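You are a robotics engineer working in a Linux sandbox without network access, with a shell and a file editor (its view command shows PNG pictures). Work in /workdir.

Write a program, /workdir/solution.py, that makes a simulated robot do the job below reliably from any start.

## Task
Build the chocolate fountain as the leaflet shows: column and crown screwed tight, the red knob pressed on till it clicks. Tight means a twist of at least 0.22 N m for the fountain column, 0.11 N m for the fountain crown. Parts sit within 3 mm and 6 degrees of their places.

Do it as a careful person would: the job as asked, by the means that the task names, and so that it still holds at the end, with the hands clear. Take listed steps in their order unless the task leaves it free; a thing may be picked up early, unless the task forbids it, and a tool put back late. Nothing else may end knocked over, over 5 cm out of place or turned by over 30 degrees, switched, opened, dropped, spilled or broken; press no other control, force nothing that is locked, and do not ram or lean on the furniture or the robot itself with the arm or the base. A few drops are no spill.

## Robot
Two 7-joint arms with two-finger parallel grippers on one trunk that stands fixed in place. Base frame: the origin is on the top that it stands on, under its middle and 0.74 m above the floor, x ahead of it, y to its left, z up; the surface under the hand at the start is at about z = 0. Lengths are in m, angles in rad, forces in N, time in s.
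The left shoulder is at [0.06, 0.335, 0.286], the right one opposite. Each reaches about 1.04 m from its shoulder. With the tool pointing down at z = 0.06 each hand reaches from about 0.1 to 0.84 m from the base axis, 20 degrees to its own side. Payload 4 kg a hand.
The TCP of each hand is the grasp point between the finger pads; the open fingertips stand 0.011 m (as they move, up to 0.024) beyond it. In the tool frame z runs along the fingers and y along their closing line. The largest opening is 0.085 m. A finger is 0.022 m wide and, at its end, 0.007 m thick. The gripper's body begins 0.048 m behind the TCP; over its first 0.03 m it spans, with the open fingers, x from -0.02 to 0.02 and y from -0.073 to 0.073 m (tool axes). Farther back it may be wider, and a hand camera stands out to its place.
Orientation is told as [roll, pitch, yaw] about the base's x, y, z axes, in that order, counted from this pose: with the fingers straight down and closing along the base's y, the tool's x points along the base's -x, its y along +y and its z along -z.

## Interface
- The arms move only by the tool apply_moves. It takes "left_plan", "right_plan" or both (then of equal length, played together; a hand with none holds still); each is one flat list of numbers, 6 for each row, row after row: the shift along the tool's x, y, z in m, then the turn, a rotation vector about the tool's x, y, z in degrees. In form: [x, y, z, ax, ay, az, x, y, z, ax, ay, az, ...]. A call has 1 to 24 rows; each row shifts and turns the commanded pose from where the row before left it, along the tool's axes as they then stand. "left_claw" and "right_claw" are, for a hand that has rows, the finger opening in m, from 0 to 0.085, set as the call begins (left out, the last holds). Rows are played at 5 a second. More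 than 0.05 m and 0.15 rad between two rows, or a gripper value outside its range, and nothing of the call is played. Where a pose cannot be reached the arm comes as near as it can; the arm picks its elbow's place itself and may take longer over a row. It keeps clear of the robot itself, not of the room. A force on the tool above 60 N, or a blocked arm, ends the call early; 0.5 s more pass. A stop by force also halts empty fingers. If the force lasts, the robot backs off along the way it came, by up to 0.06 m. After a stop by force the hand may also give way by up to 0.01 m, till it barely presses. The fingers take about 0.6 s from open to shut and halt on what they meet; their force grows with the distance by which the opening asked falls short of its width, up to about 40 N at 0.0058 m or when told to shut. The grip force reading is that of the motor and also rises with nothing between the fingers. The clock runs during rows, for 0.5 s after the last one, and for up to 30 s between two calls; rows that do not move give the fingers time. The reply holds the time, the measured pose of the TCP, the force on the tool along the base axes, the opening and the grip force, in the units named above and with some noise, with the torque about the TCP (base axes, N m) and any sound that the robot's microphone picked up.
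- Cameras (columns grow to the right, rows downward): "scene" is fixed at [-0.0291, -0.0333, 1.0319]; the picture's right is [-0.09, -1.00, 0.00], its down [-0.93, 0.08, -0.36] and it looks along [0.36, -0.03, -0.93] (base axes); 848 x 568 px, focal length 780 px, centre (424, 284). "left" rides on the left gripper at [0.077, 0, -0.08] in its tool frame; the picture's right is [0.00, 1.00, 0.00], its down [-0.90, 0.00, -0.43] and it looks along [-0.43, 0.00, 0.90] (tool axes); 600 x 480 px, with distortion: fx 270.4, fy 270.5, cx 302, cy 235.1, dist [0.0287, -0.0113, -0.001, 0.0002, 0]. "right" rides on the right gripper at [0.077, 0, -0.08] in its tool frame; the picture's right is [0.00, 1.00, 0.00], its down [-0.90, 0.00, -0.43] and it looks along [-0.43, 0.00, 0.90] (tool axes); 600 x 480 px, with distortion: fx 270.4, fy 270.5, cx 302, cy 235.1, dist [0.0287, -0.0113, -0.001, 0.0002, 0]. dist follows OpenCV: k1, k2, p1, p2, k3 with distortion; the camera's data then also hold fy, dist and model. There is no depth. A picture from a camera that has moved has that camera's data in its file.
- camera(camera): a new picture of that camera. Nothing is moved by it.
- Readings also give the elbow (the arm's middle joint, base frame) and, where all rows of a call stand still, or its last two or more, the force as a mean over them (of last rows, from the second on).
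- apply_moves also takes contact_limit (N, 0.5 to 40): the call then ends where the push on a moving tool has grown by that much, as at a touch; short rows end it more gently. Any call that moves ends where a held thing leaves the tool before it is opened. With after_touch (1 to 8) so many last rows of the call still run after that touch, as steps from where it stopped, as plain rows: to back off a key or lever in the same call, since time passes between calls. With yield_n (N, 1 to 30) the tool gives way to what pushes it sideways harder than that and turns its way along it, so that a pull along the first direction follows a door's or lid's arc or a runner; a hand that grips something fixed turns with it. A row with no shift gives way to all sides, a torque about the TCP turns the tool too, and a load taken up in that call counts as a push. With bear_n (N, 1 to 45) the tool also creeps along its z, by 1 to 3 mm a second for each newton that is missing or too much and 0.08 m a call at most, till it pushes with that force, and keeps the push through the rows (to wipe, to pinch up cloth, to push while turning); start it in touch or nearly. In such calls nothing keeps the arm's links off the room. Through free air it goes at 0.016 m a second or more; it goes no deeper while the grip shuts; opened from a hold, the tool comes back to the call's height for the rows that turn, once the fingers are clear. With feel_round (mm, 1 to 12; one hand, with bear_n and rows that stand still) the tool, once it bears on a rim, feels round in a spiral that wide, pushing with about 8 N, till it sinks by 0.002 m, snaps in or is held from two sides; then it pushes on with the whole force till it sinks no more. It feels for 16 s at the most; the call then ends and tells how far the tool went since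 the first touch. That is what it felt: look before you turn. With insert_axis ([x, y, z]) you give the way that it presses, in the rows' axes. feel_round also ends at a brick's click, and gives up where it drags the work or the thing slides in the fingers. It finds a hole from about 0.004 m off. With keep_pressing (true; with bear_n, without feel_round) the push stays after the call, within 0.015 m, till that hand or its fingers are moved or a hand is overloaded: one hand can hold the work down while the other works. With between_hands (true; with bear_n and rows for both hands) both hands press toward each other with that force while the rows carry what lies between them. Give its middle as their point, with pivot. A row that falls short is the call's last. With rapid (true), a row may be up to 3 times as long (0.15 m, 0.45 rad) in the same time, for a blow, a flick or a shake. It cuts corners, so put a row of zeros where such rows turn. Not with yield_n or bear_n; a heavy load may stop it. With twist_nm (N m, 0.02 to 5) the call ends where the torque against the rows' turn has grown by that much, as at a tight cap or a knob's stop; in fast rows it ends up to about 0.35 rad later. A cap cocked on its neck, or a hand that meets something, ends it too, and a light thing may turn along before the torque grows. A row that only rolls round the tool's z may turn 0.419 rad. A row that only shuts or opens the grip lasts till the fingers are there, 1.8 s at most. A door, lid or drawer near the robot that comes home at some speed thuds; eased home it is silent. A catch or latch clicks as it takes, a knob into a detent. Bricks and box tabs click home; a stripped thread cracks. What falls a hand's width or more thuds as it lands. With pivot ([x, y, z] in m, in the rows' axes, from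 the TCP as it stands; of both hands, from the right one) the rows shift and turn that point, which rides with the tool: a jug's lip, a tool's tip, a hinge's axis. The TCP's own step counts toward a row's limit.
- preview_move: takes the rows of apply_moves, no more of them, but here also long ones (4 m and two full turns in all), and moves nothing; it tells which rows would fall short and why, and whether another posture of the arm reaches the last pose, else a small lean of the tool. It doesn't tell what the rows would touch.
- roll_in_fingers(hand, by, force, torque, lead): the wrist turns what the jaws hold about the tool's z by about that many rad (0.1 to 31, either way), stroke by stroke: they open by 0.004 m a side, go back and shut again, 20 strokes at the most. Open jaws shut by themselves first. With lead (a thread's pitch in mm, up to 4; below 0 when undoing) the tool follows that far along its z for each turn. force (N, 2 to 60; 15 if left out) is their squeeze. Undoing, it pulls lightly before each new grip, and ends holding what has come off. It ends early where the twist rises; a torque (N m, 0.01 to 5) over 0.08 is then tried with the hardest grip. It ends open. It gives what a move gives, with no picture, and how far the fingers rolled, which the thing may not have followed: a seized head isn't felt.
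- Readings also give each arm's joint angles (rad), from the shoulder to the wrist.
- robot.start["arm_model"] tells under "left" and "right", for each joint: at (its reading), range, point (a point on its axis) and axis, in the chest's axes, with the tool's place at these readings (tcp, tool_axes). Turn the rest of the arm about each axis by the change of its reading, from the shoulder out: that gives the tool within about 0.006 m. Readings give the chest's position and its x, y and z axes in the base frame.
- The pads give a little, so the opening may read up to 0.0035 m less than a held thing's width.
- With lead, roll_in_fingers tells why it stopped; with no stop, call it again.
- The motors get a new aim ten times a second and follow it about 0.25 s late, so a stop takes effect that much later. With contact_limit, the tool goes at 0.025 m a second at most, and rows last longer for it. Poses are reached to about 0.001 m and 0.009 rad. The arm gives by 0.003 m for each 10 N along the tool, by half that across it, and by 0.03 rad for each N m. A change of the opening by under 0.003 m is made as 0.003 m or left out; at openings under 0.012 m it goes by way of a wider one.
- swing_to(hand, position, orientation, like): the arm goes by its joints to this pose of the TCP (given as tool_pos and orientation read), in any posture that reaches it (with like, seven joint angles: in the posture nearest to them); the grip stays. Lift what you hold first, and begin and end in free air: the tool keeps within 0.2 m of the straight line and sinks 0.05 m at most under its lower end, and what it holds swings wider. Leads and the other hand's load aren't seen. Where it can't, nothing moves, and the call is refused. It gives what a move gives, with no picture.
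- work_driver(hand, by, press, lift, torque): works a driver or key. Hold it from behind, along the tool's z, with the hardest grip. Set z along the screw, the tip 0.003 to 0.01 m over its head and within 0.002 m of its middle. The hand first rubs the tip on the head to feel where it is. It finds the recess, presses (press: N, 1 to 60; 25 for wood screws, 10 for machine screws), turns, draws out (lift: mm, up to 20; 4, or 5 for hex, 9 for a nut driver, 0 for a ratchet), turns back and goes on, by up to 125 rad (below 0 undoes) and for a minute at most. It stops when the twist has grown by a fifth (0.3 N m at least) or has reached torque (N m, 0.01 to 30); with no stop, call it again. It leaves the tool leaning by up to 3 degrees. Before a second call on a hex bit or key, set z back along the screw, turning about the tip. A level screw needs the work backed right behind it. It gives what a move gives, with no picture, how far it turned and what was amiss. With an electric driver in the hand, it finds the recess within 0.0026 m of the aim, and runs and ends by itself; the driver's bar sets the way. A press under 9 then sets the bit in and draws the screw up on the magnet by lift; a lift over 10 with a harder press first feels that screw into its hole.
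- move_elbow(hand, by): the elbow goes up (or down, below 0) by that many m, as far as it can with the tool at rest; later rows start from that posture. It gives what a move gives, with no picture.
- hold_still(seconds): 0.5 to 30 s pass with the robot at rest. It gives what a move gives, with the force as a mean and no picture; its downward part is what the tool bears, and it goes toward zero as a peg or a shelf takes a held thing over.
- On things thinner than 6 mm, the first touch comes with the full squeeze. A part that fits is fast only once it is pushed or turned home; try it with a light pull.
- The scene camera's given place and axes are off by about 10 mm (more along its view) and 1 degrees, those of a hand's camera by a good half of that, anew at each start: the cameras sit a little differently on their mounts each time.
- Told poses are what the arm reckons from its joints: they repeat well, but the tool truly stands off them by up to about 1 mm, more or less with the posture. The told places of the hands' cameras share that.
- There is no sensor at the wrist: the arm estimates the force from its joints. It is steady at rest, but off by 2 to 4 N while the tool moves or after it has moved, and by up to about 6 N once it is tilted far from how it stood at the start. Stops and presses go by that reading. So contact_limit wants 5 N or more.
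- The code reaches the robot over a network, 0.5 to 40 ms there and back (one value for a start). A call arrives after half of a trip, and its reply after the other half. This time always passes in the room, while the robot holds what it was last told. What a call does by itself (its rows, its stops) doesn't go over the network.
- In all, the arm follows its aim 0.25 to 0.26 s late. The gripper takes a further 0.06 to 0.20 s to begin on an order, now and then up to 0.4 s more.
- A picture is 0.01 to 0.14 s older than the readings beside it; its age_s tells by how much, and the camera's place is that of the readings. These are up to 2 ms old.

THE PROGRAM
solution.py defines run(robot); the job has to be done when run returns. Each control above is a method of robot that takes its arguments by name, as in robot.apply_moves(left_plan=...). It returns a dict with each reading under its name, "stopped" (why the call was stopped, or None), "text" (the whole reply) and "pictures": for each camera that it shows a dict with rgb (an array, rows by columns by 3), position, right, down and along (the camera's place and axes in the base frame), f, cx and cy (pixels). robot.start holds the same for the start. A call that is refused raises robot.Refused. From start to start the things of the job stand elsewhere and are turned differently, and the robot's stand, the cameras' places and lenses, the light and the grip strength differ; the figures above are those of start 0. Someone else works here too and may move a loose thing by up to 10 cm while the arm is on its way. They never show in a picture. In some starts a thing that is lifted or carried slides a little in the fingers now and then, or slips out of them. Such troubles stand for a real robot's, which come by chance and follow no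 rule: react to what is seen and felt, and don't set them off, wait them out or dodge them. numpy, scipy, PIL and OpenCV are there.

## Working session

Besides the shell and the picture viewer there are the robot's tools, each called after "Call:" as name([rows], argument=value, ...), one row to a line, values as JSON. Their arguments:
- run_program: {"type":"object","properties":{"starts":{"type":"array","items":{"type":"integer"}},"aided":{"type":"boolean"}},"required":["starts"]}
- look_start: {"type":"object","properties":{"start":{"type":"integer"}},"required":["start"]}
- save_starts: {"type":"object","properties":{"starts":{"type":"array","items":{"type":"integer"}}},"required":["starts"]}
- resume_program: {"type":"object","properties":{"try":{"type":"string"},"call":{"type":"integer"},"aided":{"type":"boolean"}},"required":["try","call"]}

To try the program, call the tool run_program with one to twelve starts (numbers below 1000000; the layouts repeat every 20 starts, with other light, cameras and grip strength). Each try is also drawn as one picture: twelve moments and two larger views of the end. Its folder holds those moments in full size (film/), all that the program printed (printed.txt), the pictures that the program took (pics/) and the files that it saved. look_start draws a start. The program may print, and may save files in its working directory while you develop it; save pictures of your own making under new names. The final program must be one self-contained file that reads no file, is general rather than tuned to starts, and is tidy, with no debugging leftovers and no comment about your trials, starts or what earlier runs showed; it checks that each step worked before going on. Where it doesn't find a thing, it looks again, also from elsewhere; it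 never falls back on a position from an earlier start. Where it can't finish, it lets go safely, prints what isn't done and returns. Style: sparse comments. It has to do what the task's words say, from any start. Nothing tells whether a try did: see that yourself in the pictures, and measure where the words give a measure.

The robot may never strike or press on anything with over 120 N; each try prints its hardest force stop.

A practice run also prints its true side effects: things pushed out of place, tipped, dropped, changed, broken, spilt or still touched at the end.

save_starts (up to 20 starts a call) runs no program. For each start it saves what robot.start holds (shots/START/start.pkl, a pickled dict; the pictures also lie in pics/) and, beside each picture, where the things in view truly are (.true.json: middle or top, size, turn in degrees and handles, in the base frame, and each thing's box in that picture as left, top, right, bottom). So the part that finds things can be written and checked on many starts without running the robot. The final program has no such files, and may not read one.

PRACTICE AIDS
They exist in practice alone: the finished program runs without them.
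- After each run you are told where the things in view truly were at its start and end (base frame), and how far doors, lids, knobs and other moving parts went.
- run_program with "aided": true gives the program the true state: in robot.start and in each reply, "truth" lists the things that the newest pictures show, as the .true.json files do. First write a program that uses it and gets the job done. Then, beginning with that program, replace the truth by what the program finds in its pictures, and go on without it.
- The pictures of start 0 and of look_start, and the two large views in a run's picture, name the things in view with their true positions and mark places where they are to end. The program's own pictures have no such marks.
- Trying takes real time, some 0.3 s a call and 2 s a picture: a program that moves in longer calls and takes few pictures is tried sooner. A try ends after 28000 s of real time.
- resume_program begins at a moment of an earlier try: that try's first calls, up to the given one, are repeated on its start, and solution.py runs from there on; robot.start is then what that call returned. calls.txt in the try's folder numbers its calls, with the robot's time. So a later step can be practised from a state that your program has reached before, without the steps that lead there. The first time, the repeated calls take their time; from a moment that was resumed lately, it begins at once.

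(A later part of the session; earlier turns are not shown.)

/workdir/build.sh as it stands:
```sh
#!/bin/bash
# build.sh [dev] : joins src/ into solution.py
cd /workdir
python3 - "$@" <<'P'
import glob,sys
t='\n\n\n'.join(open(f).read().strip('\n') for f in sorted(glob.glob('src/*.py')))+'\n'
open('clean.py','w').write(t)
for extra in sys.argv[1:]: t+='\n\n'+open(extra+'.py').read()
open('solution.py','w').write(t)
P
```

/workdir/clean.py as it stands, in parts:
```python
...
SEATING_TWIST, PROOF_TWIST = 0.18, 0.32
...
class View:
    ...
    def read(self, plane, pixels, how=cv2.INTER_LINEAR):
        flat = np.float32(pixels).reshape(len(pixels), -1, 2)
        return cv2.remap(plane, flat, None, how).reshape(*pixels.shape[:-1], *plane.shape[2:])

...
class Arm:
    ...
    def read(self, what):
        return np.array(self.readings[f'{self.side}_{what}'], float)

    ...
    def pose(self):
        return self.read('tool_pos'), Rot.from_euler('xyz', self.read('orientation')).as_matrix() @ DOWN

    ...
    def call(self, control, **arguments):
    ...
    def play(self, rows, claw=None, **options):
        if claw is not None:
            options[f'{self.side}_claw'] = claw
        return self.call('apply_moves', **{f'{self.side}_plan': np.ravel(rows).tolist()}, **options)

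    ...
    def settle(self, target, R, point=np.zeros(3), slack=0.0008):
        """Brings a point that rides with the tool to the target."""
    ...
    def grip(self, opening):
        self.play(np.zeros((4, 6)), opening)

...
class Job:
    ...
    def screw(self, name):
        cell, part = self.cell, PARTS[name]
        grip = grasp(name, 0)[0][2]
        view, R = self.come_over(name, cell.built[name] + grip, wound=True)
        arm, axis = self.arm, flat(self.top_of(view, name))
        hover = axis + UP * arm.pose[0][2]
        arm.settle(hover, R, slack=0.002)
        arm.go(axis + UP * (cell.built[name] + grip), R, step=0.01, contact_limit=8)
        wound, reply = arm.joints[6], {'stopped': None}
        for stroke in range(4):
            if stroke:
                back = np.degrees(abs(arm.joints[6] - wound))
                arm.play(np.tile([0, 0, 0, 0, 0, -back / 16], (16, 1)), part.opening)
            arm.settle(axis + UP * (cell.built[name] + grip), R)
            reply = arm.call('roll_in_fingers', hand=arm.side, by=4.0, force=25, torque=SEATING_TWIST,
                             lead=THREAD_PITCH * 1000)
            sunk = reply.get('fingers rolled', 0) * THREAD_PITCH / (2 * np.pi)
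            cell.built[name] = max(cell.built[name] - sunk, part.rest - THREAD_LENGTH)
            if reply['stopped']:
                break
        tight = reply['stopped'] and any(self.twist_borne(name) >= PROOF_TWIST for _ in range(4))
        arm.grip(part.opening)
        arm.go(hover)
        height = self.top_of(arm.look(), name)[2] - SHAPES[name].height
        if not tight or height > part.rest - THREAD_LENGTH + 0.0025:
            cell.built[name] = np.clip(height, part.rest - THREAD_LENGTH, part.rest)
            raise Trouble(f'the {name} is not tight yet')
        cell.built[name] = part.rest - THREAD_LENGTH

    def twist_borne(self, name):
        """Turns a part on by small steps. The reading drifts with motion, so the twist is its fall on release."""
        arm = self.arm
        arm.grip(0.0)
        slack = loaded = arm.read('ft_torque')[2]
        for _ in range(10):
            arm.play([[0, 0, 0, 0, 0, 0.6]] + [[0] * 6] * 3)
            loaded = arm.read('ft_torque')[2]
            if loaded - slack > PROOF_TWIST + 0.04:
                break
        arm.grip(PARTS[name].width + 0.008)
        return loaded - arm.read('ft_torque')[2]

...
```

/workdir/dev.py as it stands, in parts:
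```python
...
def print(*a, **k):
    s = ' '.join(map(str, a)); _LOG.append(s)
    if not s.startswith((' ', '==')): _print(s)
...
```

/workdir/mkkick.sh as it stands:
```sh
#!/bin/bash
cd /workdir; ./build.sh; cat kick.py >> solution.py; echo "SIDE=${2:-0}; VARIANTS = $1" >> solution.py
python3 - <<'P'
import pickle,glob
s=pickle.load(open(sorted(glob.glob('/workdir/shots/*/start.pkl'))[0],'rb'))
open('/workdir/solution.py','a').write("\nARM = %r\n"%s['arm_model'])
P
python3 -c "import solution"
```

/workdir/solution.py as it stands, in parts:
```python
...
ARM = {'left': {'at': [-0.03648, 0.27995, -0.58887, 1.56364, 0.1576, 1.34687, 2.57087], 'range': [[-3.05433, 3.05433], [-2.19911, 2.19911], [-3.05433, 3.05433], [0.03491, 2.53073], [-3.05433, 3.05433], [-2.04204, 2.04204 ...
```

Call:
resume_program(try="054_start212", call=114, aided=true)

```text
start 212: the program ran to its end; ended at 328 s after 53 calls; force stops 0; side effects: none; picture: runs/055_start212/film.png
truly, at the start (base frame, m): fountain base middle [0.345, -0.03, 0.042], turned -89.0 degrees; fountain basin middle [0.365, 0.31, 0.021], turned -90.0 degrees; fountain auger middle [0.295, 0.16, 0.097], turned -90.0 degrees; large fountain tier middle [0.357, -0.349, 0.02], turned -98.0 degrees; middle fountain tier middle [0.246, -0.207, 0.02], turned -98.0 degrees; small fountain tier middle [0.211, -0.349, 0.02], turned -98.0 degrees; fountain column middle [0.405, 0.16, 0.079], turned -90.0 degrees; fountain crown middle [0.222, 0.35, 0.019], turned -90.0 degrees; auger knob middle [0.222, 0.25, 0.016], turned -90.0 degrees; leaflet middle [0.592, 0.005, 0.133], turned -92.0 degrees; basin tray middle [0.325, 0.265, 0.017], turned -90.0 degrees; tier tray middle [0.306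, -0.286, 0.006], turned -98.0 degrees
truly, at the end (base frame, m): fountain base middle [0.344, -0.038, 0.042], turned -102.0 degrees; fountain basin middle [0.344, -0.039, 0.072], turned -130.0 degrees; fountain auger middle [0.295, 0.16, 0.097], turned -90.0 degrees; large fountain tier middle [0.357, -0.349, 0.02], turned -98.0 degrees; middle fountain tier middle [0.246, -0.207, 0.02], turned -98.0 degrees; small fountain tier middle [0.211, -0.349, 0.02], turned -98.0 degrees; fountain column middle [0.344, -0.038, 0.133], turned -82.0 degrees; fountain crown middle [0.222, 0.35, 0.019], turned -90.0 degrees; auger knob middle [0.222, 0.25, 0.016], turned -90.0 degrees; leaflet middle [0.592, 0.005, 0.133], turned -92.0 degrees; tier tray middle [0.306, -0.286, 0.006], turned -98.0 degrees; basin tray middle [0.325, 0.265, 0.017], turned -90.0 degrees
['time: 258.9', 'fingers rolled: 0.541', 'strokes: 2', 'stopped: the twist at the wrist rose to the torque asked for'] [ 0.3448 -0.0296  0.2037] base [0.349, -0.038] -98 tilt 0, col rel 40 z 0.134
g40 F[ 4.7 -2.1 -0.1] [0.12, 0.11, 0.14, 0.08, 0.1, 0.2, 0.23, 0.29, 0.27, 0.23] F[ 4.6 -2.1  1. ] fall 0.16 base [0.348, -0.037] -98 tilt 0, col rel 34 z 0.134 [ 0.3499 -0.032   0.205 ]
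g41 F[ 0.4 -0.1  0.3] [0.02, 0.02, -0.02, 0.0, 0.01, 0.03, 0.07, 0.04, 0.02, 0.03] F[ 4.4 -5.3  1.9] fall -0.03 base [0.345, -0.039] -101 tilt 0, col rel 31 z 0.134 [ 0.3473 -0.0343  0.2057]
g41 F[ 2.6 -0.9 -1.2] [-0.09, -0.19, -0.05, -0.01, -0.11, -0.07, -0.04, -0.06, -0.15, -0.07] F[ 3.3 -5.   3.9] fall 0.04 base [0.344, -0.039] -102 tilt 0, col rel 26 z 0.134 [ 0.3473 -0.0353  0.2058]
g41 F[-0.2  0.5  1.3] [0.08, 0.07, 0.01, 0.06, 0.15, 0.17, 0.16, -0.03, -0.03, 0.05] F[ 4.5 -4.6  2. ] fall 0.00 base [0.344, -0.038] -102 tilt 0, col rel 20 z 0.133 [ 0.3475 -0.035   0.2057]
```

```bash
cd /workdir && python3 - <<'E'
import glob,re
for d in sorted(glob.glob('runs/047_*')+glob.glob('runs/054_*')+glob.glob('runs/040_*')):
    L=[l.split() for l in open(d+'/calls.txt')]; L=[l for l in L if l and l[0].isdigit()]
    out=[]
    for i,l in enumerate(L):
        if l[3]=='roll_in_fingers':
            n=0
            while L[i+1+n][3]=='apply_moves': n+=1
            dt=float(l[1])-float(L[i-1][1])
            if L[i+1+n][3]!='roll_in_fingers' or dt>11.5: out.append('#%s %.0fs+%d'%(l[0],dt,n))
    print(d[5:],out)
print()
for d in sorted(glob.glob('runs/0[1-4]*/log.txt')):
    t=open(d).read()
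    r=re.findall(r"== screw (\w+)|fingers rolled: ([\d.]+)', 'strokes: (\d+)'(, 'stopped)?|TWIST (?:column|crown) (.*)",t)
    s=''
    for a,b,c,e,f in r:
        if a: s+=' | '+a
        elif e: s+=' %s/%s'%(b[:4],c)
        elif f: s+=' T'+re.sub(r'\[.*?\]','',f).strip()
    if s: print(d[5:-8],s)
E
```

```text
040_start110 ['#118 14s+6', '#296 12s+9']
040_start115 ['#110 14s+10', '#294 12s+12']
040_start116 ['#125 14s+22', '#322 12s+12']
040_start117 ['#114 13s+50', '#171 14s+18', '#364 13s+14']
040_start118 ['#112 13s+11', '#298 12s+11']
040_start119 ['#111 14s+19', '#308 12s+12']
047_start200 ['#118 24s+50', '#176 13s+50', '#235 13s+21', '#430 12s+14']
047_start201 ['#115 14s+14', '#305 13s+8']
047_start202 ['#110 14s+6', '#297 13s+11']
047_start203 ['#112 13s+7', '#298 12s+10']
047_start204 ['#114 14s+10', '#307 12s+11']
047_start205 ['#121 13s+18', '#325 13s+8']
047_start206 ['#109 14s+11', '#310 12s+10']
047_start207 ['#112 14s+5', '#288 12s+11']
047_start208 ['#114 14s+12', '#310 13s+13']
047_start209 ['#113 14s+13', '#303 13s+14']
054_start210 ['#113 14s+25', '#372 12s+12']
054_start211 ['#122 13s+10', '#309 13s+14']
054_start212 ['#114 13s+50', '#172 14s+14', '#365 13s+8']
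054_start213 ['#109 13s+5', '#292 13s+10']
054_start214 ['#114 14s+24', '#311 13s+11']
054_start215 ['#111 13s+7', '#332 13s+13']
054_start216 ['#132 13s+27', '#338 12s+8']
054_start217 ['#113 13s+50', '#171 14s+10', '#360 13s+14']
054_start218 ['#110 13s+6', '#291 12s+13']
054_start219 ['#112 13s+5', '#287 12s+11']

031_start15  | column 0.71/2 T0.53 | crown 0.36/2 T0.19 T0.18 T0.22 T0.12 T0.14 T0.52
031_start19  | column 0.71/2 T0.28 T0.26 T0.43 | crown 0.36/2 T0.19 T0.18 T0.66
031_start27  | column 1.69/4 T0.62 | crown 0.36/2 T0.19 T0.42
031_start32  | column 0.71/2 T0.57 | crown 0.54/2 T0.21 T0.33
031_start6  | column 0.71/2 T0.49 | crown 0.54/2 T0.19 T0.77
031_start8  | column 2.33/3 T0.49 | crown 0.36/2 T0.19 T0.21 T0.88
032_start22  | column 0.55/2 T0.45 | crown 0.38/2 T0.43
032_start27  | column 0.54/2 T0.12 T0.21 T0.42 | crown 0.36/2 T0.42
032_start35  | column 0.55/2 T0.71 | crown 0.36/2 T0.34
032_start43  | column 0.71/2 T0.40 | crown 0.36/2 T0.49
032_start47  | column 2.89/6 T-0.07 T0.01 T0.00 T0.04 | column 0.55/2 T-0.01 T-0.04 T0.03 T0.02 | column 0.54/2 T0.40 | crown 0.20/2 T0.49
032_start50  | column 0.71/2 T0.47 | crown 0.36/2 T0.35
032_start51  | column 0.55/2 T0.44 | crown 0.38/2 T0.47
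032_start8  | column 0.55/2 T0.47 | crown 0.38/2 T0.53
033_start100  | column 0.55/2 T0.65 | crown 0.36/2 T0.45
033_start101  | column 0.55/2 T0.07 T-0.08 T0.04 T0.14 | column 0.38/2 T-0.01 T0.05 T-0.02 T0.00 | column 0.36/2 T0.22 T0.39 | crown 0.36/2 T0.53
033_start102  | column 0.54/2 T0.46 | crown 0.36/2 T0.37
033_start103  | column 0.55/2 T0.08 T0.42 | crown 0.36/2 T0.47
033_start104  | column 0.71/2 T0.51 | crown 0.36/2 T0.35
033_start105  | column 1.04/2 T0.59 | crown 0.20/2 T0.50
033_start106  | column 0.71/2 T0.49 | crown 0.38/2 T0.25 T0.76
033_start108  | column 0.55/2 T0.53 | crown 0.36/2 T0.56
033_start109  | column 0.54/2 T0.47 | crown 0.36/2 T0.37
037_start107  | column 0.71/2 T0.30 T0.27 T0.24 T0.68 | crown 0.38/2 T0.58
037_start111  | column 0.54/2 T0.42 | crown 0.36/2 T0.50
037_start112  | column 0.71/2 T0.26 T0.04 T0.02 T0.05 | column 0.71/2 T0.41 | crown 0.36/2 T0.49
037_start113  | column 3.24/5 T0.44 | crown 0.19/2 T0.29 T0.44
037_start114  | column 0.71/2 T0.51 | crown 0.36/2 T0.68
037_start925  | column 0.71/2 T0.50 | crown 0.36/2 T0.43
037_start926  | column 0.54/2 T0.45 | crown 0.36/2 T0.59
037_start935  | column 0.83/2 T0.50 | crown 0.38/2 T0.40
039_start6  | column 1.67/3 T0.04 T0.07 T-0.01 T-0.03 | column 0.55/2 T0.44
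039_start7  | column 0.71/2 T0.31 T0.53
039_start8  | column 0.71/2 T0.45
039_start9  | column 0.55/2 T0.44
041_start1  | column 0.54/2 T0.29 T0.35
041_start12  | column 0.54/2 T0.42
041_start13  | column 0.54/2 T0.41
041_start17  | column 0.54/2 T0.32
041_start27  | column 0.54/2 T0.32
041_start47  | column 0.54/2 T0.29 T0.59
041_start6  | column 0.54/2 T0.65
041_start8  | column 0.71/2 T0.40
042_start10  | column 0.55/2 T0.17 T0.29 T0.46 | crown 0.36/2 T0.47
042_start14  | column 0.55/2 T0.18 T0.46 | crown 0.38/2 T0.45
042_start15  | column 0.54/2 T0.39
043_start3  | column 0.54/2 T0.30 T0.41
043_start9  | column 0.54/2 T0.39
044_start3  | column 0.54/2 T0.42
044_start9  | column 0.54/2 T0.16 T0.35
045_start11  | column 0.54/2 T0.35
045_start4  | column 0.55/2 T0.31 T0.39
048_start200  | column 0.55/2 T0.34
```

```bash
cd /workdir && cat > kick.py <<'E'
def run(robot):
    np.set_printoptions(precision=4, suppress=True, linewidth=200)
    if 'arm_model' not in robot.start: robot.start['arm_model'] = ARM
    job = Job(robot)
    arm = job.arm = min(job.cell.arms, key=lambda a: a.pose[0][2])
    S = {}
    def rel():
        tr = {x['name']: x for x in robot.camera(camera=arm.side)['truth']}
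        b, c = tr['fountain base'], tr['fountain column']
        S['xy'] = np.array(b['centre'][:2]); S['rel'] = (c['yaw'] - b['yaw'] + 180) % 360 - 180
        return '(%d,%d,%d|%d)' % (*np.rint(S['xy'] * 1000), b['yaw'], S['rel'])
    p0, R0 = arm.pose
    print(arm.side, p0, rel()); off = p0[:2] - S['xy']
    Tz = lambda: float(arm.read('ft_torque')[2])
    def proof(claw=0.0, step=0.6, n=10, **k):
        arm.grip(claw)
        slack = loaded = Tz()
        for i in range(n):
            arm.play([[0, 0, 0, 0, 0, step]] + [[0] * 6] * 3, **k)
            loaded = Tz()
            if loaded - slack > PROOF_TWIST + 0.04: break
        arm.grip(0.042)
        return loaded - Tz()
    def roll(torque=SEATING_TWIST, force=25):
        r = arm.call('roll_in_fingers', hand=arm.side, by=4.0, force=force, torque=torque, lead=3)
        return 'r%.2f/%d' % (r['fingers rolled'], r['strokes'])
    def now():
        out = [roll(), rel()]
        for _ in range(3):
            f = proof(); out.append('%.2f' % f)
            if f >= PROOF_TWIST or f < 0.08: break
        return out
    def sweep(claw, step, twist, rows=24, **k):
        arm.grip(claw); g = arm.read('grasp_force'); y0 = arm.read('orientation')[2]
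        st = arm.play([[0, 0, 0, 0, 0, step]] * rows, twist_nm=twist, **k)['stopped']
        loaded = Tz(); turned = np.degrees(y0 - arm.read('orientation')[2]) % 360
        arm.grip(0.042)
        return ['g%.0f t%.0f%s fall %.2f' % (g, turned, 's' if st else '', loaded - Tz())]
    for cycle, v in enumerate(VARIANTS):
        out = []
        if cycle:
            arm.grip(0.05); arm.settle(np.r_[S['xy'] + off, p0[2] - 0.0003], R0, slack=0.0005)
            arm.grip(0.0); arm.play([[0] * 6] * 3 + [[0, 0, 0, 0, 0, -4]] * 8, bear_n=14); arm.grip(0.05); out.append(rel())
            arm.settle(np.r_[S['xy'] + off, p0[2]], R0, slack=0.0005)
        out += eval(v)
        print(v, *out, rel())
E
./mkkick.sh "['now()']*12"
```

```text
(no output)
```

Call:
resume_program(try="054_start217", call=112, aided=true)

```text
start 217: the program ran to its end; ended at 675 s after 237 calls; force stops 0; side effects: none; picture: runs/056_start217/film.png
truly, at the start (base frame, m): fountain base middle [0.347, -0.073, 0.042], turned -94.0 degrees; fountain basin middle [0.415, 0.26, 0.021], turned -90.0 degrees; fountain auger middle [0.345, 0.11, 0.097], turned -90.0 degrees; large fountain tier middle [0.382, -0.376, 0.02], turned -85.0 degrees; middle fountain tier middle [0.242, -0.262, 0.02], turned -85.0 degrees; small fountain tier middle [0.239, -0.408, 0.02], turned -85.0 degrees; fountain column middle [0.455, 0.11, 0.079], turned -90.0 degrees; fountain crown middle [0.272, 0.3, 0.019], turned -90.0 degrees; auger knob middle [0.272, 0.2, 0.016], turned -90.0 degrees; basin tray middle [0.375, 0.215, 0.017], turned -90.0 degrees; leaflet middle [0.643, 0.005, 0.133], turned -90.0 degrees; tier tray middle [0.318, -0.326, 0.006], turned -85.0 degrees
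truly, at the end (base frame, m): fountain base middle [0.348, -0.072, 0.042], turned -104.0 degrees; fountain basin middle [0.348, -0.072, 0.072], turned 67.0 degrees; fountain auger middle [0.345, 0.11, 0.097], turned -90.0 degrees; large fountain tier middle [0.382, -0.376, 0.02], turned -85.0 degrees; middle fountain tier middle [0.242, -0.262, 0.02], turned -85.0 degrees; small fountain tier middle [0.239, -0.408, 0.02], turned -85.0 degrees; fountain column middle [0.348, -0.072, 0.133], turned -167.0 degrees; leaflet middle [0.643, 0.005, 0.133], turned -90.0 degrees; tier tray middle [0.318, -0.326, 0.006], turned -85.0 degrees; basin tray middle [0.375, 0.215, 0.017], turned -90.0 degrees
left [ 0.3463 -0.0738  0.2036] (347,-73,-94|-24)
now() r1.29/2 (348,-72,-96|-60) 0.39 (348,-72,-96|-62)
now() (348,-72,-96|-31) r0.56/2 (348,-72,-96|-64) 0.59 (348,-72,-97|-63)
now() (348,-72,-97|-33) r0.38/2 (348,-72,-97|-59) 0.43 (348,-72,-97|-62)
now() (348,-72,-97|-30) r0.56/2 (348,-72,-97|-63) 0.42 (348,-72,-97|-63)
now() (348,-72,-97|-33) r0.37/2 (348,-72,-97|-63) 0.60 (348,-72,-97|-63)
now() (348,-72,-97|-32) r0.38/2 (348,-72,-97|-60) 0.48 (348,-72,-97|-62)
now() (348,-72,-97|-30) r0.56/2 (348,-72,-97|-63) 0.45 (348,-71,-102|-63)
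now() (348,-71,-102|-51) r0.19/2 (348,-71,-102|-63) 0.44 (348,-71,-102|-63)
now() (348,-72,-102|-31) r0.56/2 (348,-71,-102|-63) 0.44 (347,-72,-102|-63)
now() (347,-72,-102|-31) r0.54/2 (348,-72,-104|-59) 0.39 (348,-72,-104|-61)
now() (348,-72,-104|-29) r0.56/2 (348,-72,-104|-61) 0.56 (348,-72,-104|-62)
now() (348,-72,-104|-30) r0.54/2 (348,-72,-103|-63) 0.62 (348,-72,-104|-63)
```

```bash
cd /workdir && ./mkkick.sh "['sweep(0.0,2.0,0.35)+[rel()]+sweep(0.0,1.0,0.35,10)']"
```

```text
(no output)
```

Call:
resume_program(try="054_start217", call=112, aided=true)

```text
start 217: the program ran to its end; ended at 262 s after 9 calls; force stops 0; side effects: none; picture: runs/057_start217/film.png
truly, at the start (base frame, m): fountain base middle [0.347, -0.073, 0.042], turned -94.0 degrees; fountain basin middle [0.415, 0.26, 0.021], turned -90.0 degrees; fountain auger middle [0.345, 0.11, 0.097], turned -90.0 degrees; large fountain tier middle [0.382, -0.376, 0.02], turned -85.0 degrees; middle fountain tier middle [0.242, -0.262, 0.02], turned -85.0 degrees; small fountain tier middle [0.239, -0.408, 0.02], turned -85.0 degrees; fountain column middle [0.455, 0.11, 0.079], turned -90.0 degrees; fountain crown middle [0.272, 0.3, 0.019], turned -90.0 degrees; auger knob middle [0.272, 0.2, 0.016], turned -90.0 degrees; basin tray middle [0.375, 0.215, 0.017], turned -90.0 degrees; leaflet middle [0.643, 0.005, 0.133], turned -90.0 degrees; tier tray middle [0.318, -0.326, 0.006], turned -85.0 degrees
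truly, at the end (base frame, m): fountain base middle [0.347, -0.073, 0.042], turned -94.0 degrees; fountain basin middle [0.348, -0.072, 0.072], turned 75.0 degrees; fountain auger middle [0.345, 0.11, 0.097], turned -90.0 degrees; large fountain tier middle [0.382, -0.376, 0.02], turned -85.0 degrees; middle fountain tier middle [0.242, -0.262, 0.02], turned -85.0 degrees; small fountain tier middle [0.239, -0.408, 0.02], turned -85.0 degrees; fountain column middle [0.347, -0.073, 0.133], turned -156.0 degrees; auger knob middle [0.272, 0.2, 0.016], turned -90.0 degrees; leaflet middle [0.643, 0.005, 0.133], turned -90.0 degrees; tier tray middle [0.318, -0.326, 0.006], turned -85.0 degrees; basin tray middle [0.375, 0.215, 0.017], turned -90.0 degrees
left [ 0.3463 -0.0738  0.2036] (347,-73,-94|-24)
sweep(0.0,2.0,0.35)+[rel()]+sweep(0.0,1.0,0.35,10) g39 t37s fall -0.09 (347,-73,-94|-61) g39 t1s fall 0.00 (347,-73,-94|-62)
```

Call:
resume_program(try="054_start212", call=113, aided=true)

```text
start 212: the program ran to its end; ended at 258 s after 9 calls; force stops 0; side effects: none; picture: runs/058_start212/film.png
truly, at the start (base frame, m): fountain base middle [0.345, -0.03, 0.042], turned -89.0 degrees; fountain basin middle [0.365, 0.31, 0.021], turned -90.0 degrees; fountain auger middle [0.295, 0.16, 0.097], turned -90.0 degrees; large fountain tier middle [0.357, -0.349, 0.02], turned -98.0 degrees; middle fountain tier middle [0.246, -0.207, 0.02], turned -98.0 degrees; small fountain tier middle [0.211, -0.349, 0.02], turned -98.0 degrees; fountain column middle [0.405, 0.16, 0.079], turned -90.0 degrees; fountain crown middle [0.222, 0.35, 0.019], turned -90.0 degrees; auger knob middle [0.222, 0.25, 0.016], turned -90.0 degrees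; leaflet middle [0.592, 0.005, 0.133], turned -92.0 degrees; basin tray middle [0.325, 0.265, 0.017], turned -90.0 degrees; tier tray middle [0.306, -0.286, 0.006], turned -98.0 degrees
truly, at the end (base frame, m): fountain base middle [0.345, -0.03, 0.042], turned -89.0 degrees; fountain basin middle [0.345, -0.031, 0.072], turned -122.0 degrees; fountain auger middle [0.295, 0.16, 0.097], turned -90.0 degrees; large fountain tier middle [0.357, -0.349, 0.02], turned -98.0 degrees; middle fountain tier middle [0.246, -0.207, 0.02], turned -98.0 degrees; small fountain tier middle [0.211, -0.349, 0.02], turned -98.0 degrees; fountain column middle [0.345, -0.03, 0.133], turned -124.0 degrees; fountain crown middle [0.222, 0.35, 0.019], turned -90.0 degrees; auger knob middle [0.222, 0.25, 0.016], turned -90.0 degrees; leaflet middle [0.592, 0.005, 0.133], turned -92.0 degrees; tier tray middle [0.306, -0.286, 0.006], turned -98.0 degrees; basin tray middle [0.325, 0.265, 0.017], turned -90.0 degrees
left [ 0.3444 -0.0301  0.2037] (345,-30,-89|3)
sweep(0.0,2.0,0.35)+[rel()]+sweep(0.0,1.0,0.35,10) g40 t40s fall -0.30 (345,-30,-89|-35) g41 t1s fall -0.32 (345,-30,-89|-35)
```

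Call:
resume_program(try="047_start200", call=117, aided=true)

```text
start 200: the program ran to its end; ended at 277 s after 9 calls; force stops 0; side effects: none; picture: runs/059_start200/film.png
truly, at the start (base frame, m): fountain base middle [0.412, -0.098, 0.042], turned -91.0 degrees; fountain basin middle [0.404, 0.218, 0.021], turned -92.0 degrees; fountain auger middle [0.329, 0.07, 0.097], turned -92.0 degrees; large fountain tier middle [0.432, -0.391, 0.02], turned -91.0 degrees; middle fountain tier middle [0.303, -0.265, 0.02], turned -91.0 degrees; small fountain tier middle [0.287, -0.41, 0.02], turned -91.0 degrees; fountain column middle [0.439, 0.066, 0.079], turned -92.0 degrees; fountain crown middle [0.263, 0.262, 0.019], turned -92.0 degrees; auger knob middle [0.259, 0.162, 0.016], turned -92.0 degrees; leaflet middle [0.644, -0.198, 0.133], turned -89.0 degrees; basin tray middle [0.363, 0.174, 0.017], turned -92.0 degrees; tier tray middle [0.372, -0.336, 0.006], turned -91.0 degrees
truly, at the end (base frame, m): fountain base middle [0.413, -0.099, 0.042], turned -95.0 degrees; fountain basin middle [0.412, -0.1, 0.072], turned 56.0 degrees; fountain auger middle [0.329, 0.07, 0.097], turned -92.0 degrees; large fountain tier middle [0.432, -0.391, 0.02], turned -91.0 degrees; middle fountain tier middle [0.303, -0.265, 0.02], turned -91.0 degrees; small fountain tier middle [0.287, -0.41, 0.02], turned -91.0 degrees; fountain column middle [0.413, -0.099, 0.133], turned -127.0 degrees; fountain crown middle [0.263, 0.262, 0.019], turned -92.0 degrees; auger knob middle [0.259, 0.162, 0.016], turned -92.0 degrees; leaflet middle [0.644, -0.198, 0.133], turned -89.0 degrees; tier tray middle [0.372, -0.336, 0.006], turned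 -91.0 degrees; basin tray middle [0.363, 0.174, 0.017], turned -92.0 degrees
right [ 0.412  -0.098   0.2033] (412,-98,-91|-43)
sweep(0.0,2.0,0.35)+[rel()]+sweep(0.0,1.0,0.35,10) g34 t39s fall 0.32 (413,-99,-95|-22) g35 t10 fall -0.04 (413,-99,-95|-32)
```

```bash
cd /workdir && ./mkkick.sh "['sweep(0.0,1.5,0.35,bear_n=12)+[rel()]+sweep(0.0,1.0,0.35,10,bear_n=12)+[rel()]+[proof()]']"
```

```text
(no output)
```

Call:
resume_program(try="047_start200", call=117, aided=true)

```text
start 200: the program ran to its end; ended at 297 s after 22 calls; force stops 0; side effects: none; picture: runs/060_start200/film.png
truly, at the start (base frame, m): fountain base middle [0.412, -0.098, 0.042], turned -91.0 degrees; fountain basin middle [0.404, 0.218, 0.021], turned -92.0 degrees; fountain auger middle [0.329, 0.07, 0.097], turned -92.0 degrees; large fountain tier middle [0.432, -0.391, 0.02], turned -91.0 degrees; middle fountain tier middle [0.303, -0.265, 0.02], turned -91.0 degrees; small fountain tier middle [0.287, -0.41, 0.02], turned -91.0 degrees; fountain column middle [0.439, 0.066, 0.079], turned -92.0 degrees; fountain crown middle [0.263, 0.262, 0.019], turned -92.0 degrees; auger knob middle [0.259, 0.162, 0.016], turned -92.0 degrees; leaflet middle [0.644, -0.198, 0.133], turned -89.0 degrees; basin tray middle [0.363, 0.174, 0.017], turned -92.0 degrees; tier tray middle [0.372, -0.336, 0.006], turned -91.0 degrees
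truly, at the end (base frame, m): fountain base middle [0.413, -0.097, 0.042], turned -94.0 degrees; fountain basin middle [0.413, -0.098, 0.072], turned 60.0 degrees; fountain auger middle [0.329, 0.07, 0.097], turned -92.0 degrees; large fountain tier middle [0.432, -0.391, 0.02], turned -91.0 degrees; middle fountain tier middle [0.303, -0.265, 0.02], turned -91.0 degrees; small fountain tier middle [0.287, -0.41, 0.02], turned -91.0 degrees; fountain column middle [0.413, -0.097, 0.133], turned -148.0 degrees; fountain crown middle [0.263, 0.262, 0.019], turned -92.0 degrees; auger knob middle [0.259, 0.162, 0.016], turned -92.0 degrees; leaflet middle [0.644, -0.198, 0.133], turned -89.0 degrees; tier tray middle [0.372, -0.336, 0.006], turned -91.0 degrees; basin tray middle [0.363, 0.174, 0.017], turned -92.0 degrees
right [ 0.412  -0.098   0.2033] (412,-98,-91|-43)
sweep(0.0,1.5,0.35,bear_n=12)+[rel()]+sweep(0.0,1.0,0.35,10,bear_n=12)+[rel()]+[proof()] g34 t36 fall -0.01 (412,-98,-91|-79) g35 t10 fall 0.03 (413,-97,-94|-48) 0.0 (413,-97,-94|-54)
```

```bash
cd /workdir && ./mkkick.sh "['sweep(0.031,2.0,1.0)+[rel()]+sweep(0.0298,1.0,1.0,6)+[rel()]+[proof(0.0)]']"
```

```text
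(no output)
```

Call:
resume_program(try="047_start200", call=117, aided=true)

```text
start 200: the program ran to its end; ended at 292 s after 22 calls; force stops 0; side effects: none; picture: runs/061_start200/film.png
truly, at the start (base frame, m): fountain base middle [0.412, -0.098, 0.042], turned -91.0 degrees; fountain basin middle [0.404, 0.218, 0.021], turned -92.0 degrees; fountain auger middle [0.329, 0.07, 0.097], turned -92.0 degrees; large fountain tier middle [0.432, -0.391, 0.02], turned -91.0 degrees; middle fountain tier middle [0.303, -0.265, 0.02], turned -91.0 degrees; small fountain tier middle [0.287, -0.41, 0.02], turned -91.0 degrees; fountain column middle [0.439, 0.066, 0.079], turned -92.0 degrees; fountain crown middle [0.263, 0.262, 0.019], turned -92.0 degrees; auger knob middle [0.259, 0.162, 0.016], turned -92.0 degrees; leaflet middle [0.644, -0.198, 0.133], turned -89.0 degrees; basin tray middle [0.363, 0.174, 0.017], turned -92.0 degrees; tier tray middle [0.372, -0.336, 0.006], turned -91.0 degrees
truly, at the end (base frame, m): fountain base middle [0.412, -0.099, 0.042], turned -92.0 degrees; fountain basin middle [0.412, -0.098, 0.072], turned 58.0 degrees; fountain auger middle [0.329, 0.07, 0.097], turned -92.0 degrees; large fountain tier middle [0.432, -0.391, 0.02], turned -91.0 degrees; middle fountain tier middle [0.303, -0.265, 0.02], turned -91.0 degrees; small fountain tier middle [0.287, -0.41, 0.02], turned -91.0 degrees; fountain column middle [0.412, -0.099, 0.133], turned -127.0 degrees; fountain crown middle [0.263, 0.262, 0.019], turned -92.0 degrees; auger knob middle [0.259, 0.162, 0.016], turned -92.0 degrees; leaflet middle [0.644, -0.198, 0.133], turned -89.0 degrees; tier tray middle [0.372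, -0.336, 0.006], turned -91.0 degrees; basin tray middle [0.363, 0.174, 0.017], turned -92.0 degrees
right [ 0.412  -0.098   0.2033] (412,-98,-91|-43)
sweep(0.031,2.0,1.0)+[rel()]+sweep(0.0298,1.0,1.0,6)+[rel()]+[proof(0.0)] g17 t48 fall 0.15 (412,-98,-91|-81) g20 t6 fall 0.03 (412,-99,-92|-29) -0.05 (412,-99,-92|-35)
```

```bash
cd /workdir && sed -n 286,303p runs/047_start207/calls.txt | tr '\n' ';'; cp kick.py kick_cycles.py; cat > kick.py <<'E'
def run(robot):
    np.set_printoptions(precision=4, suppress=True, linewidth=200)
    if 'arm_model' not in robot.start: robot.start['arm_model'] = ARM
    job = Job(robot)
    arm = job.arm = min(job.cell.arms, key=lambda a: a.pose[0][2])
    def yaws():
        tr = {x['name']: x for x in robot.camera(camera=arm.side)['truth']}
        return [tr['fountain ' + n]['yaw'] for n in ('base', 'column', 'crown') if 'fountain ' + n in tr]
    print(arm.pose[0], arm.opening, yaws())
    for k in range(2):
        arm.grip(0.0); slack = arm.read('ft_torque')[2]
        for i in range(8):
            arm.play([[0, 0, 0, 0, 0, 0.6]] + [[0] * 6] * 3)
            t = arm.read('ft_torque')[2]; print('%.2f' % (t - slack), yaws(), end='; ')
            if t - slack > 0.6: break
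        arm.grip(0.064); print('fall %.2f' % (t - arm.read('ft_torque')[2]), yaws())
E
./mkkick.sh "[]"
```

```text
286 549.5 s apply_moves;287 550.4 s apply_moves;288 562.9 s roll_in_fingers;289 564.6 s apply_moves;290 565.9 s apply_moves;291 567.2 s apply_moves;292 568.5 s apply_moves;293 569.8 s apply_moves;294 571.1 s apply_moves;295 572.4 s apply_moves;296 573.7 s apply_moves;297 575.4 s apply_moves;298 577.1 s apply_moves;299 578.0 s apply_moves;300 579.0 s hold_still;301 579.0 s camera;302 582.4 s swing_to;303 584.9 s swing_to;
```

Call:
resume_program(try="047_start207", call=298, aided=true)

```text
start 207: the program ran to its end; ended at 591 s after 19 calls; force stops 0; side effects: none; picture: runs/062_start207/film.png
truly, at the start (base frame, m): fountain base middle [0.301, -0.031, 0.042], turned -89.0 degrees; fountain basin middle [0.365, 0.31, 0.021], turned -90.0 degrees; fountain auger middle [0.295, 0.16, 0.097], turned -90.0 degrees; large fountain tier middle [0.379, -0.33, 0.02], turned -85.0 degrees; middle fountain tier middle [0.239, -0.215, 0.02], turned -85.0 degrees; small fountain tier middle [0.236, -0.361, 0.02], turned -85.0 degrees; fountain column middle [0.405, 0.16, 0.079], turned -90.0 degrees; fountain crown middle [0.222, 0.35, 0.019], turned -90.0 degrees; auger knob middle [0.222, 0.25, 0.016], turned -90.0 degrees; leaflet middle [0.6, 0.007, 0.133], turned -90.0 degrees; basin tray middle [0.325, 0.265, 0.017], turned -90.0 degrees; tier tray middle [0.315, -0.28, 0.006], turned -85.0 degrees
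truly, at the end (base frame, m): fountain base middle [0.301, -0.031, 0.042], turned -90.0 degrees; fountain basin middle [0.3, -0.031, 0.072], turned -136.0 degrees; fountain auger middle [0.301, -0.031, 0.163], turned -136.0 degrees; large fountain tier middle [0.301, -0.031, 0.096], turned -106.0 degrees; middle fountain tier middle [0.3, -0.031, 0.131], turned -118.0 degrees; small fountain tier middle [0.3, -0.03, 0.166], turned -73.0 degrees; fountain column middle [0.301, -0.031, 0.133], turned -127.0 degrees; fountain crown middle [0.301, -0.031, 0.213], turned -62.0 degrees; auger knob middle [0.222, 0.25, 0.016], turned -90.0 degrees; leaflet middle [0.6, 0.007, 0.133], turned -90.0 degrees; tier tray middle [0.315, -0.28, 0.006], turned -85.0 degrees; basin tray middle [0.325, 0.265, 0.017], turned -90.0 degrees
[ 0.3005 -0.0304  0.2328] 0.085 [-89.0, -125.0, -61.0]
0.25 [-89.0, -126.0, -61.0]; 0.48 [-89.0, -126.0, -61.0]; 0.64 [-89.0, -126.0, -62.0]; fall 0.67 [-89.0, -126.0, -62.0]
0.22 [-89.0, -126.0, -62.0]; 0.55 [-89.0, -126.0, -62.0]; 0.63 [-90.0, -127.0, -62.0]; fall 0.57 [-90.0, -127.0, -62.0]
```

```bash
cd /workdir && python3 - <<'E'
p='src/g_job.py'; t=open(p).read()
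old="        tight = reply['stopped'] and any(self.twist_borne(name) >= PROOF_TWIST for _ in range(4))\n"
assert old in t; t=t.replace(old,"        tight = reply['stopped'] and self.proves_tight(name)\n")
old="    def twist_borne(self, name):\n"
new='''    def proves_tight(self, name):
        """Turns a part on till it bears the proof twist, unless it turns freely."""
        for _ in range(4):
            twist = self.twist_borne(name)
            if not SEATING_TWIST / 2 < twist < PROOF_TWIST:
                break
        return twist >= PROOF_TWIST

'''+old
assert t.count(old)==1; t=t.replace(old,new)
open(p,'w').write(t)
E
./build.sh && cp -r src src_063 && python3 lint.py | grep -v ^unused; cmp solution.py clean.py; awk 'length>120' solution.py; python3 -c "import solution" && md5sum solution.py
```

```text
fbef43e81934892ee9fe5240f768fc28  solution.py
```

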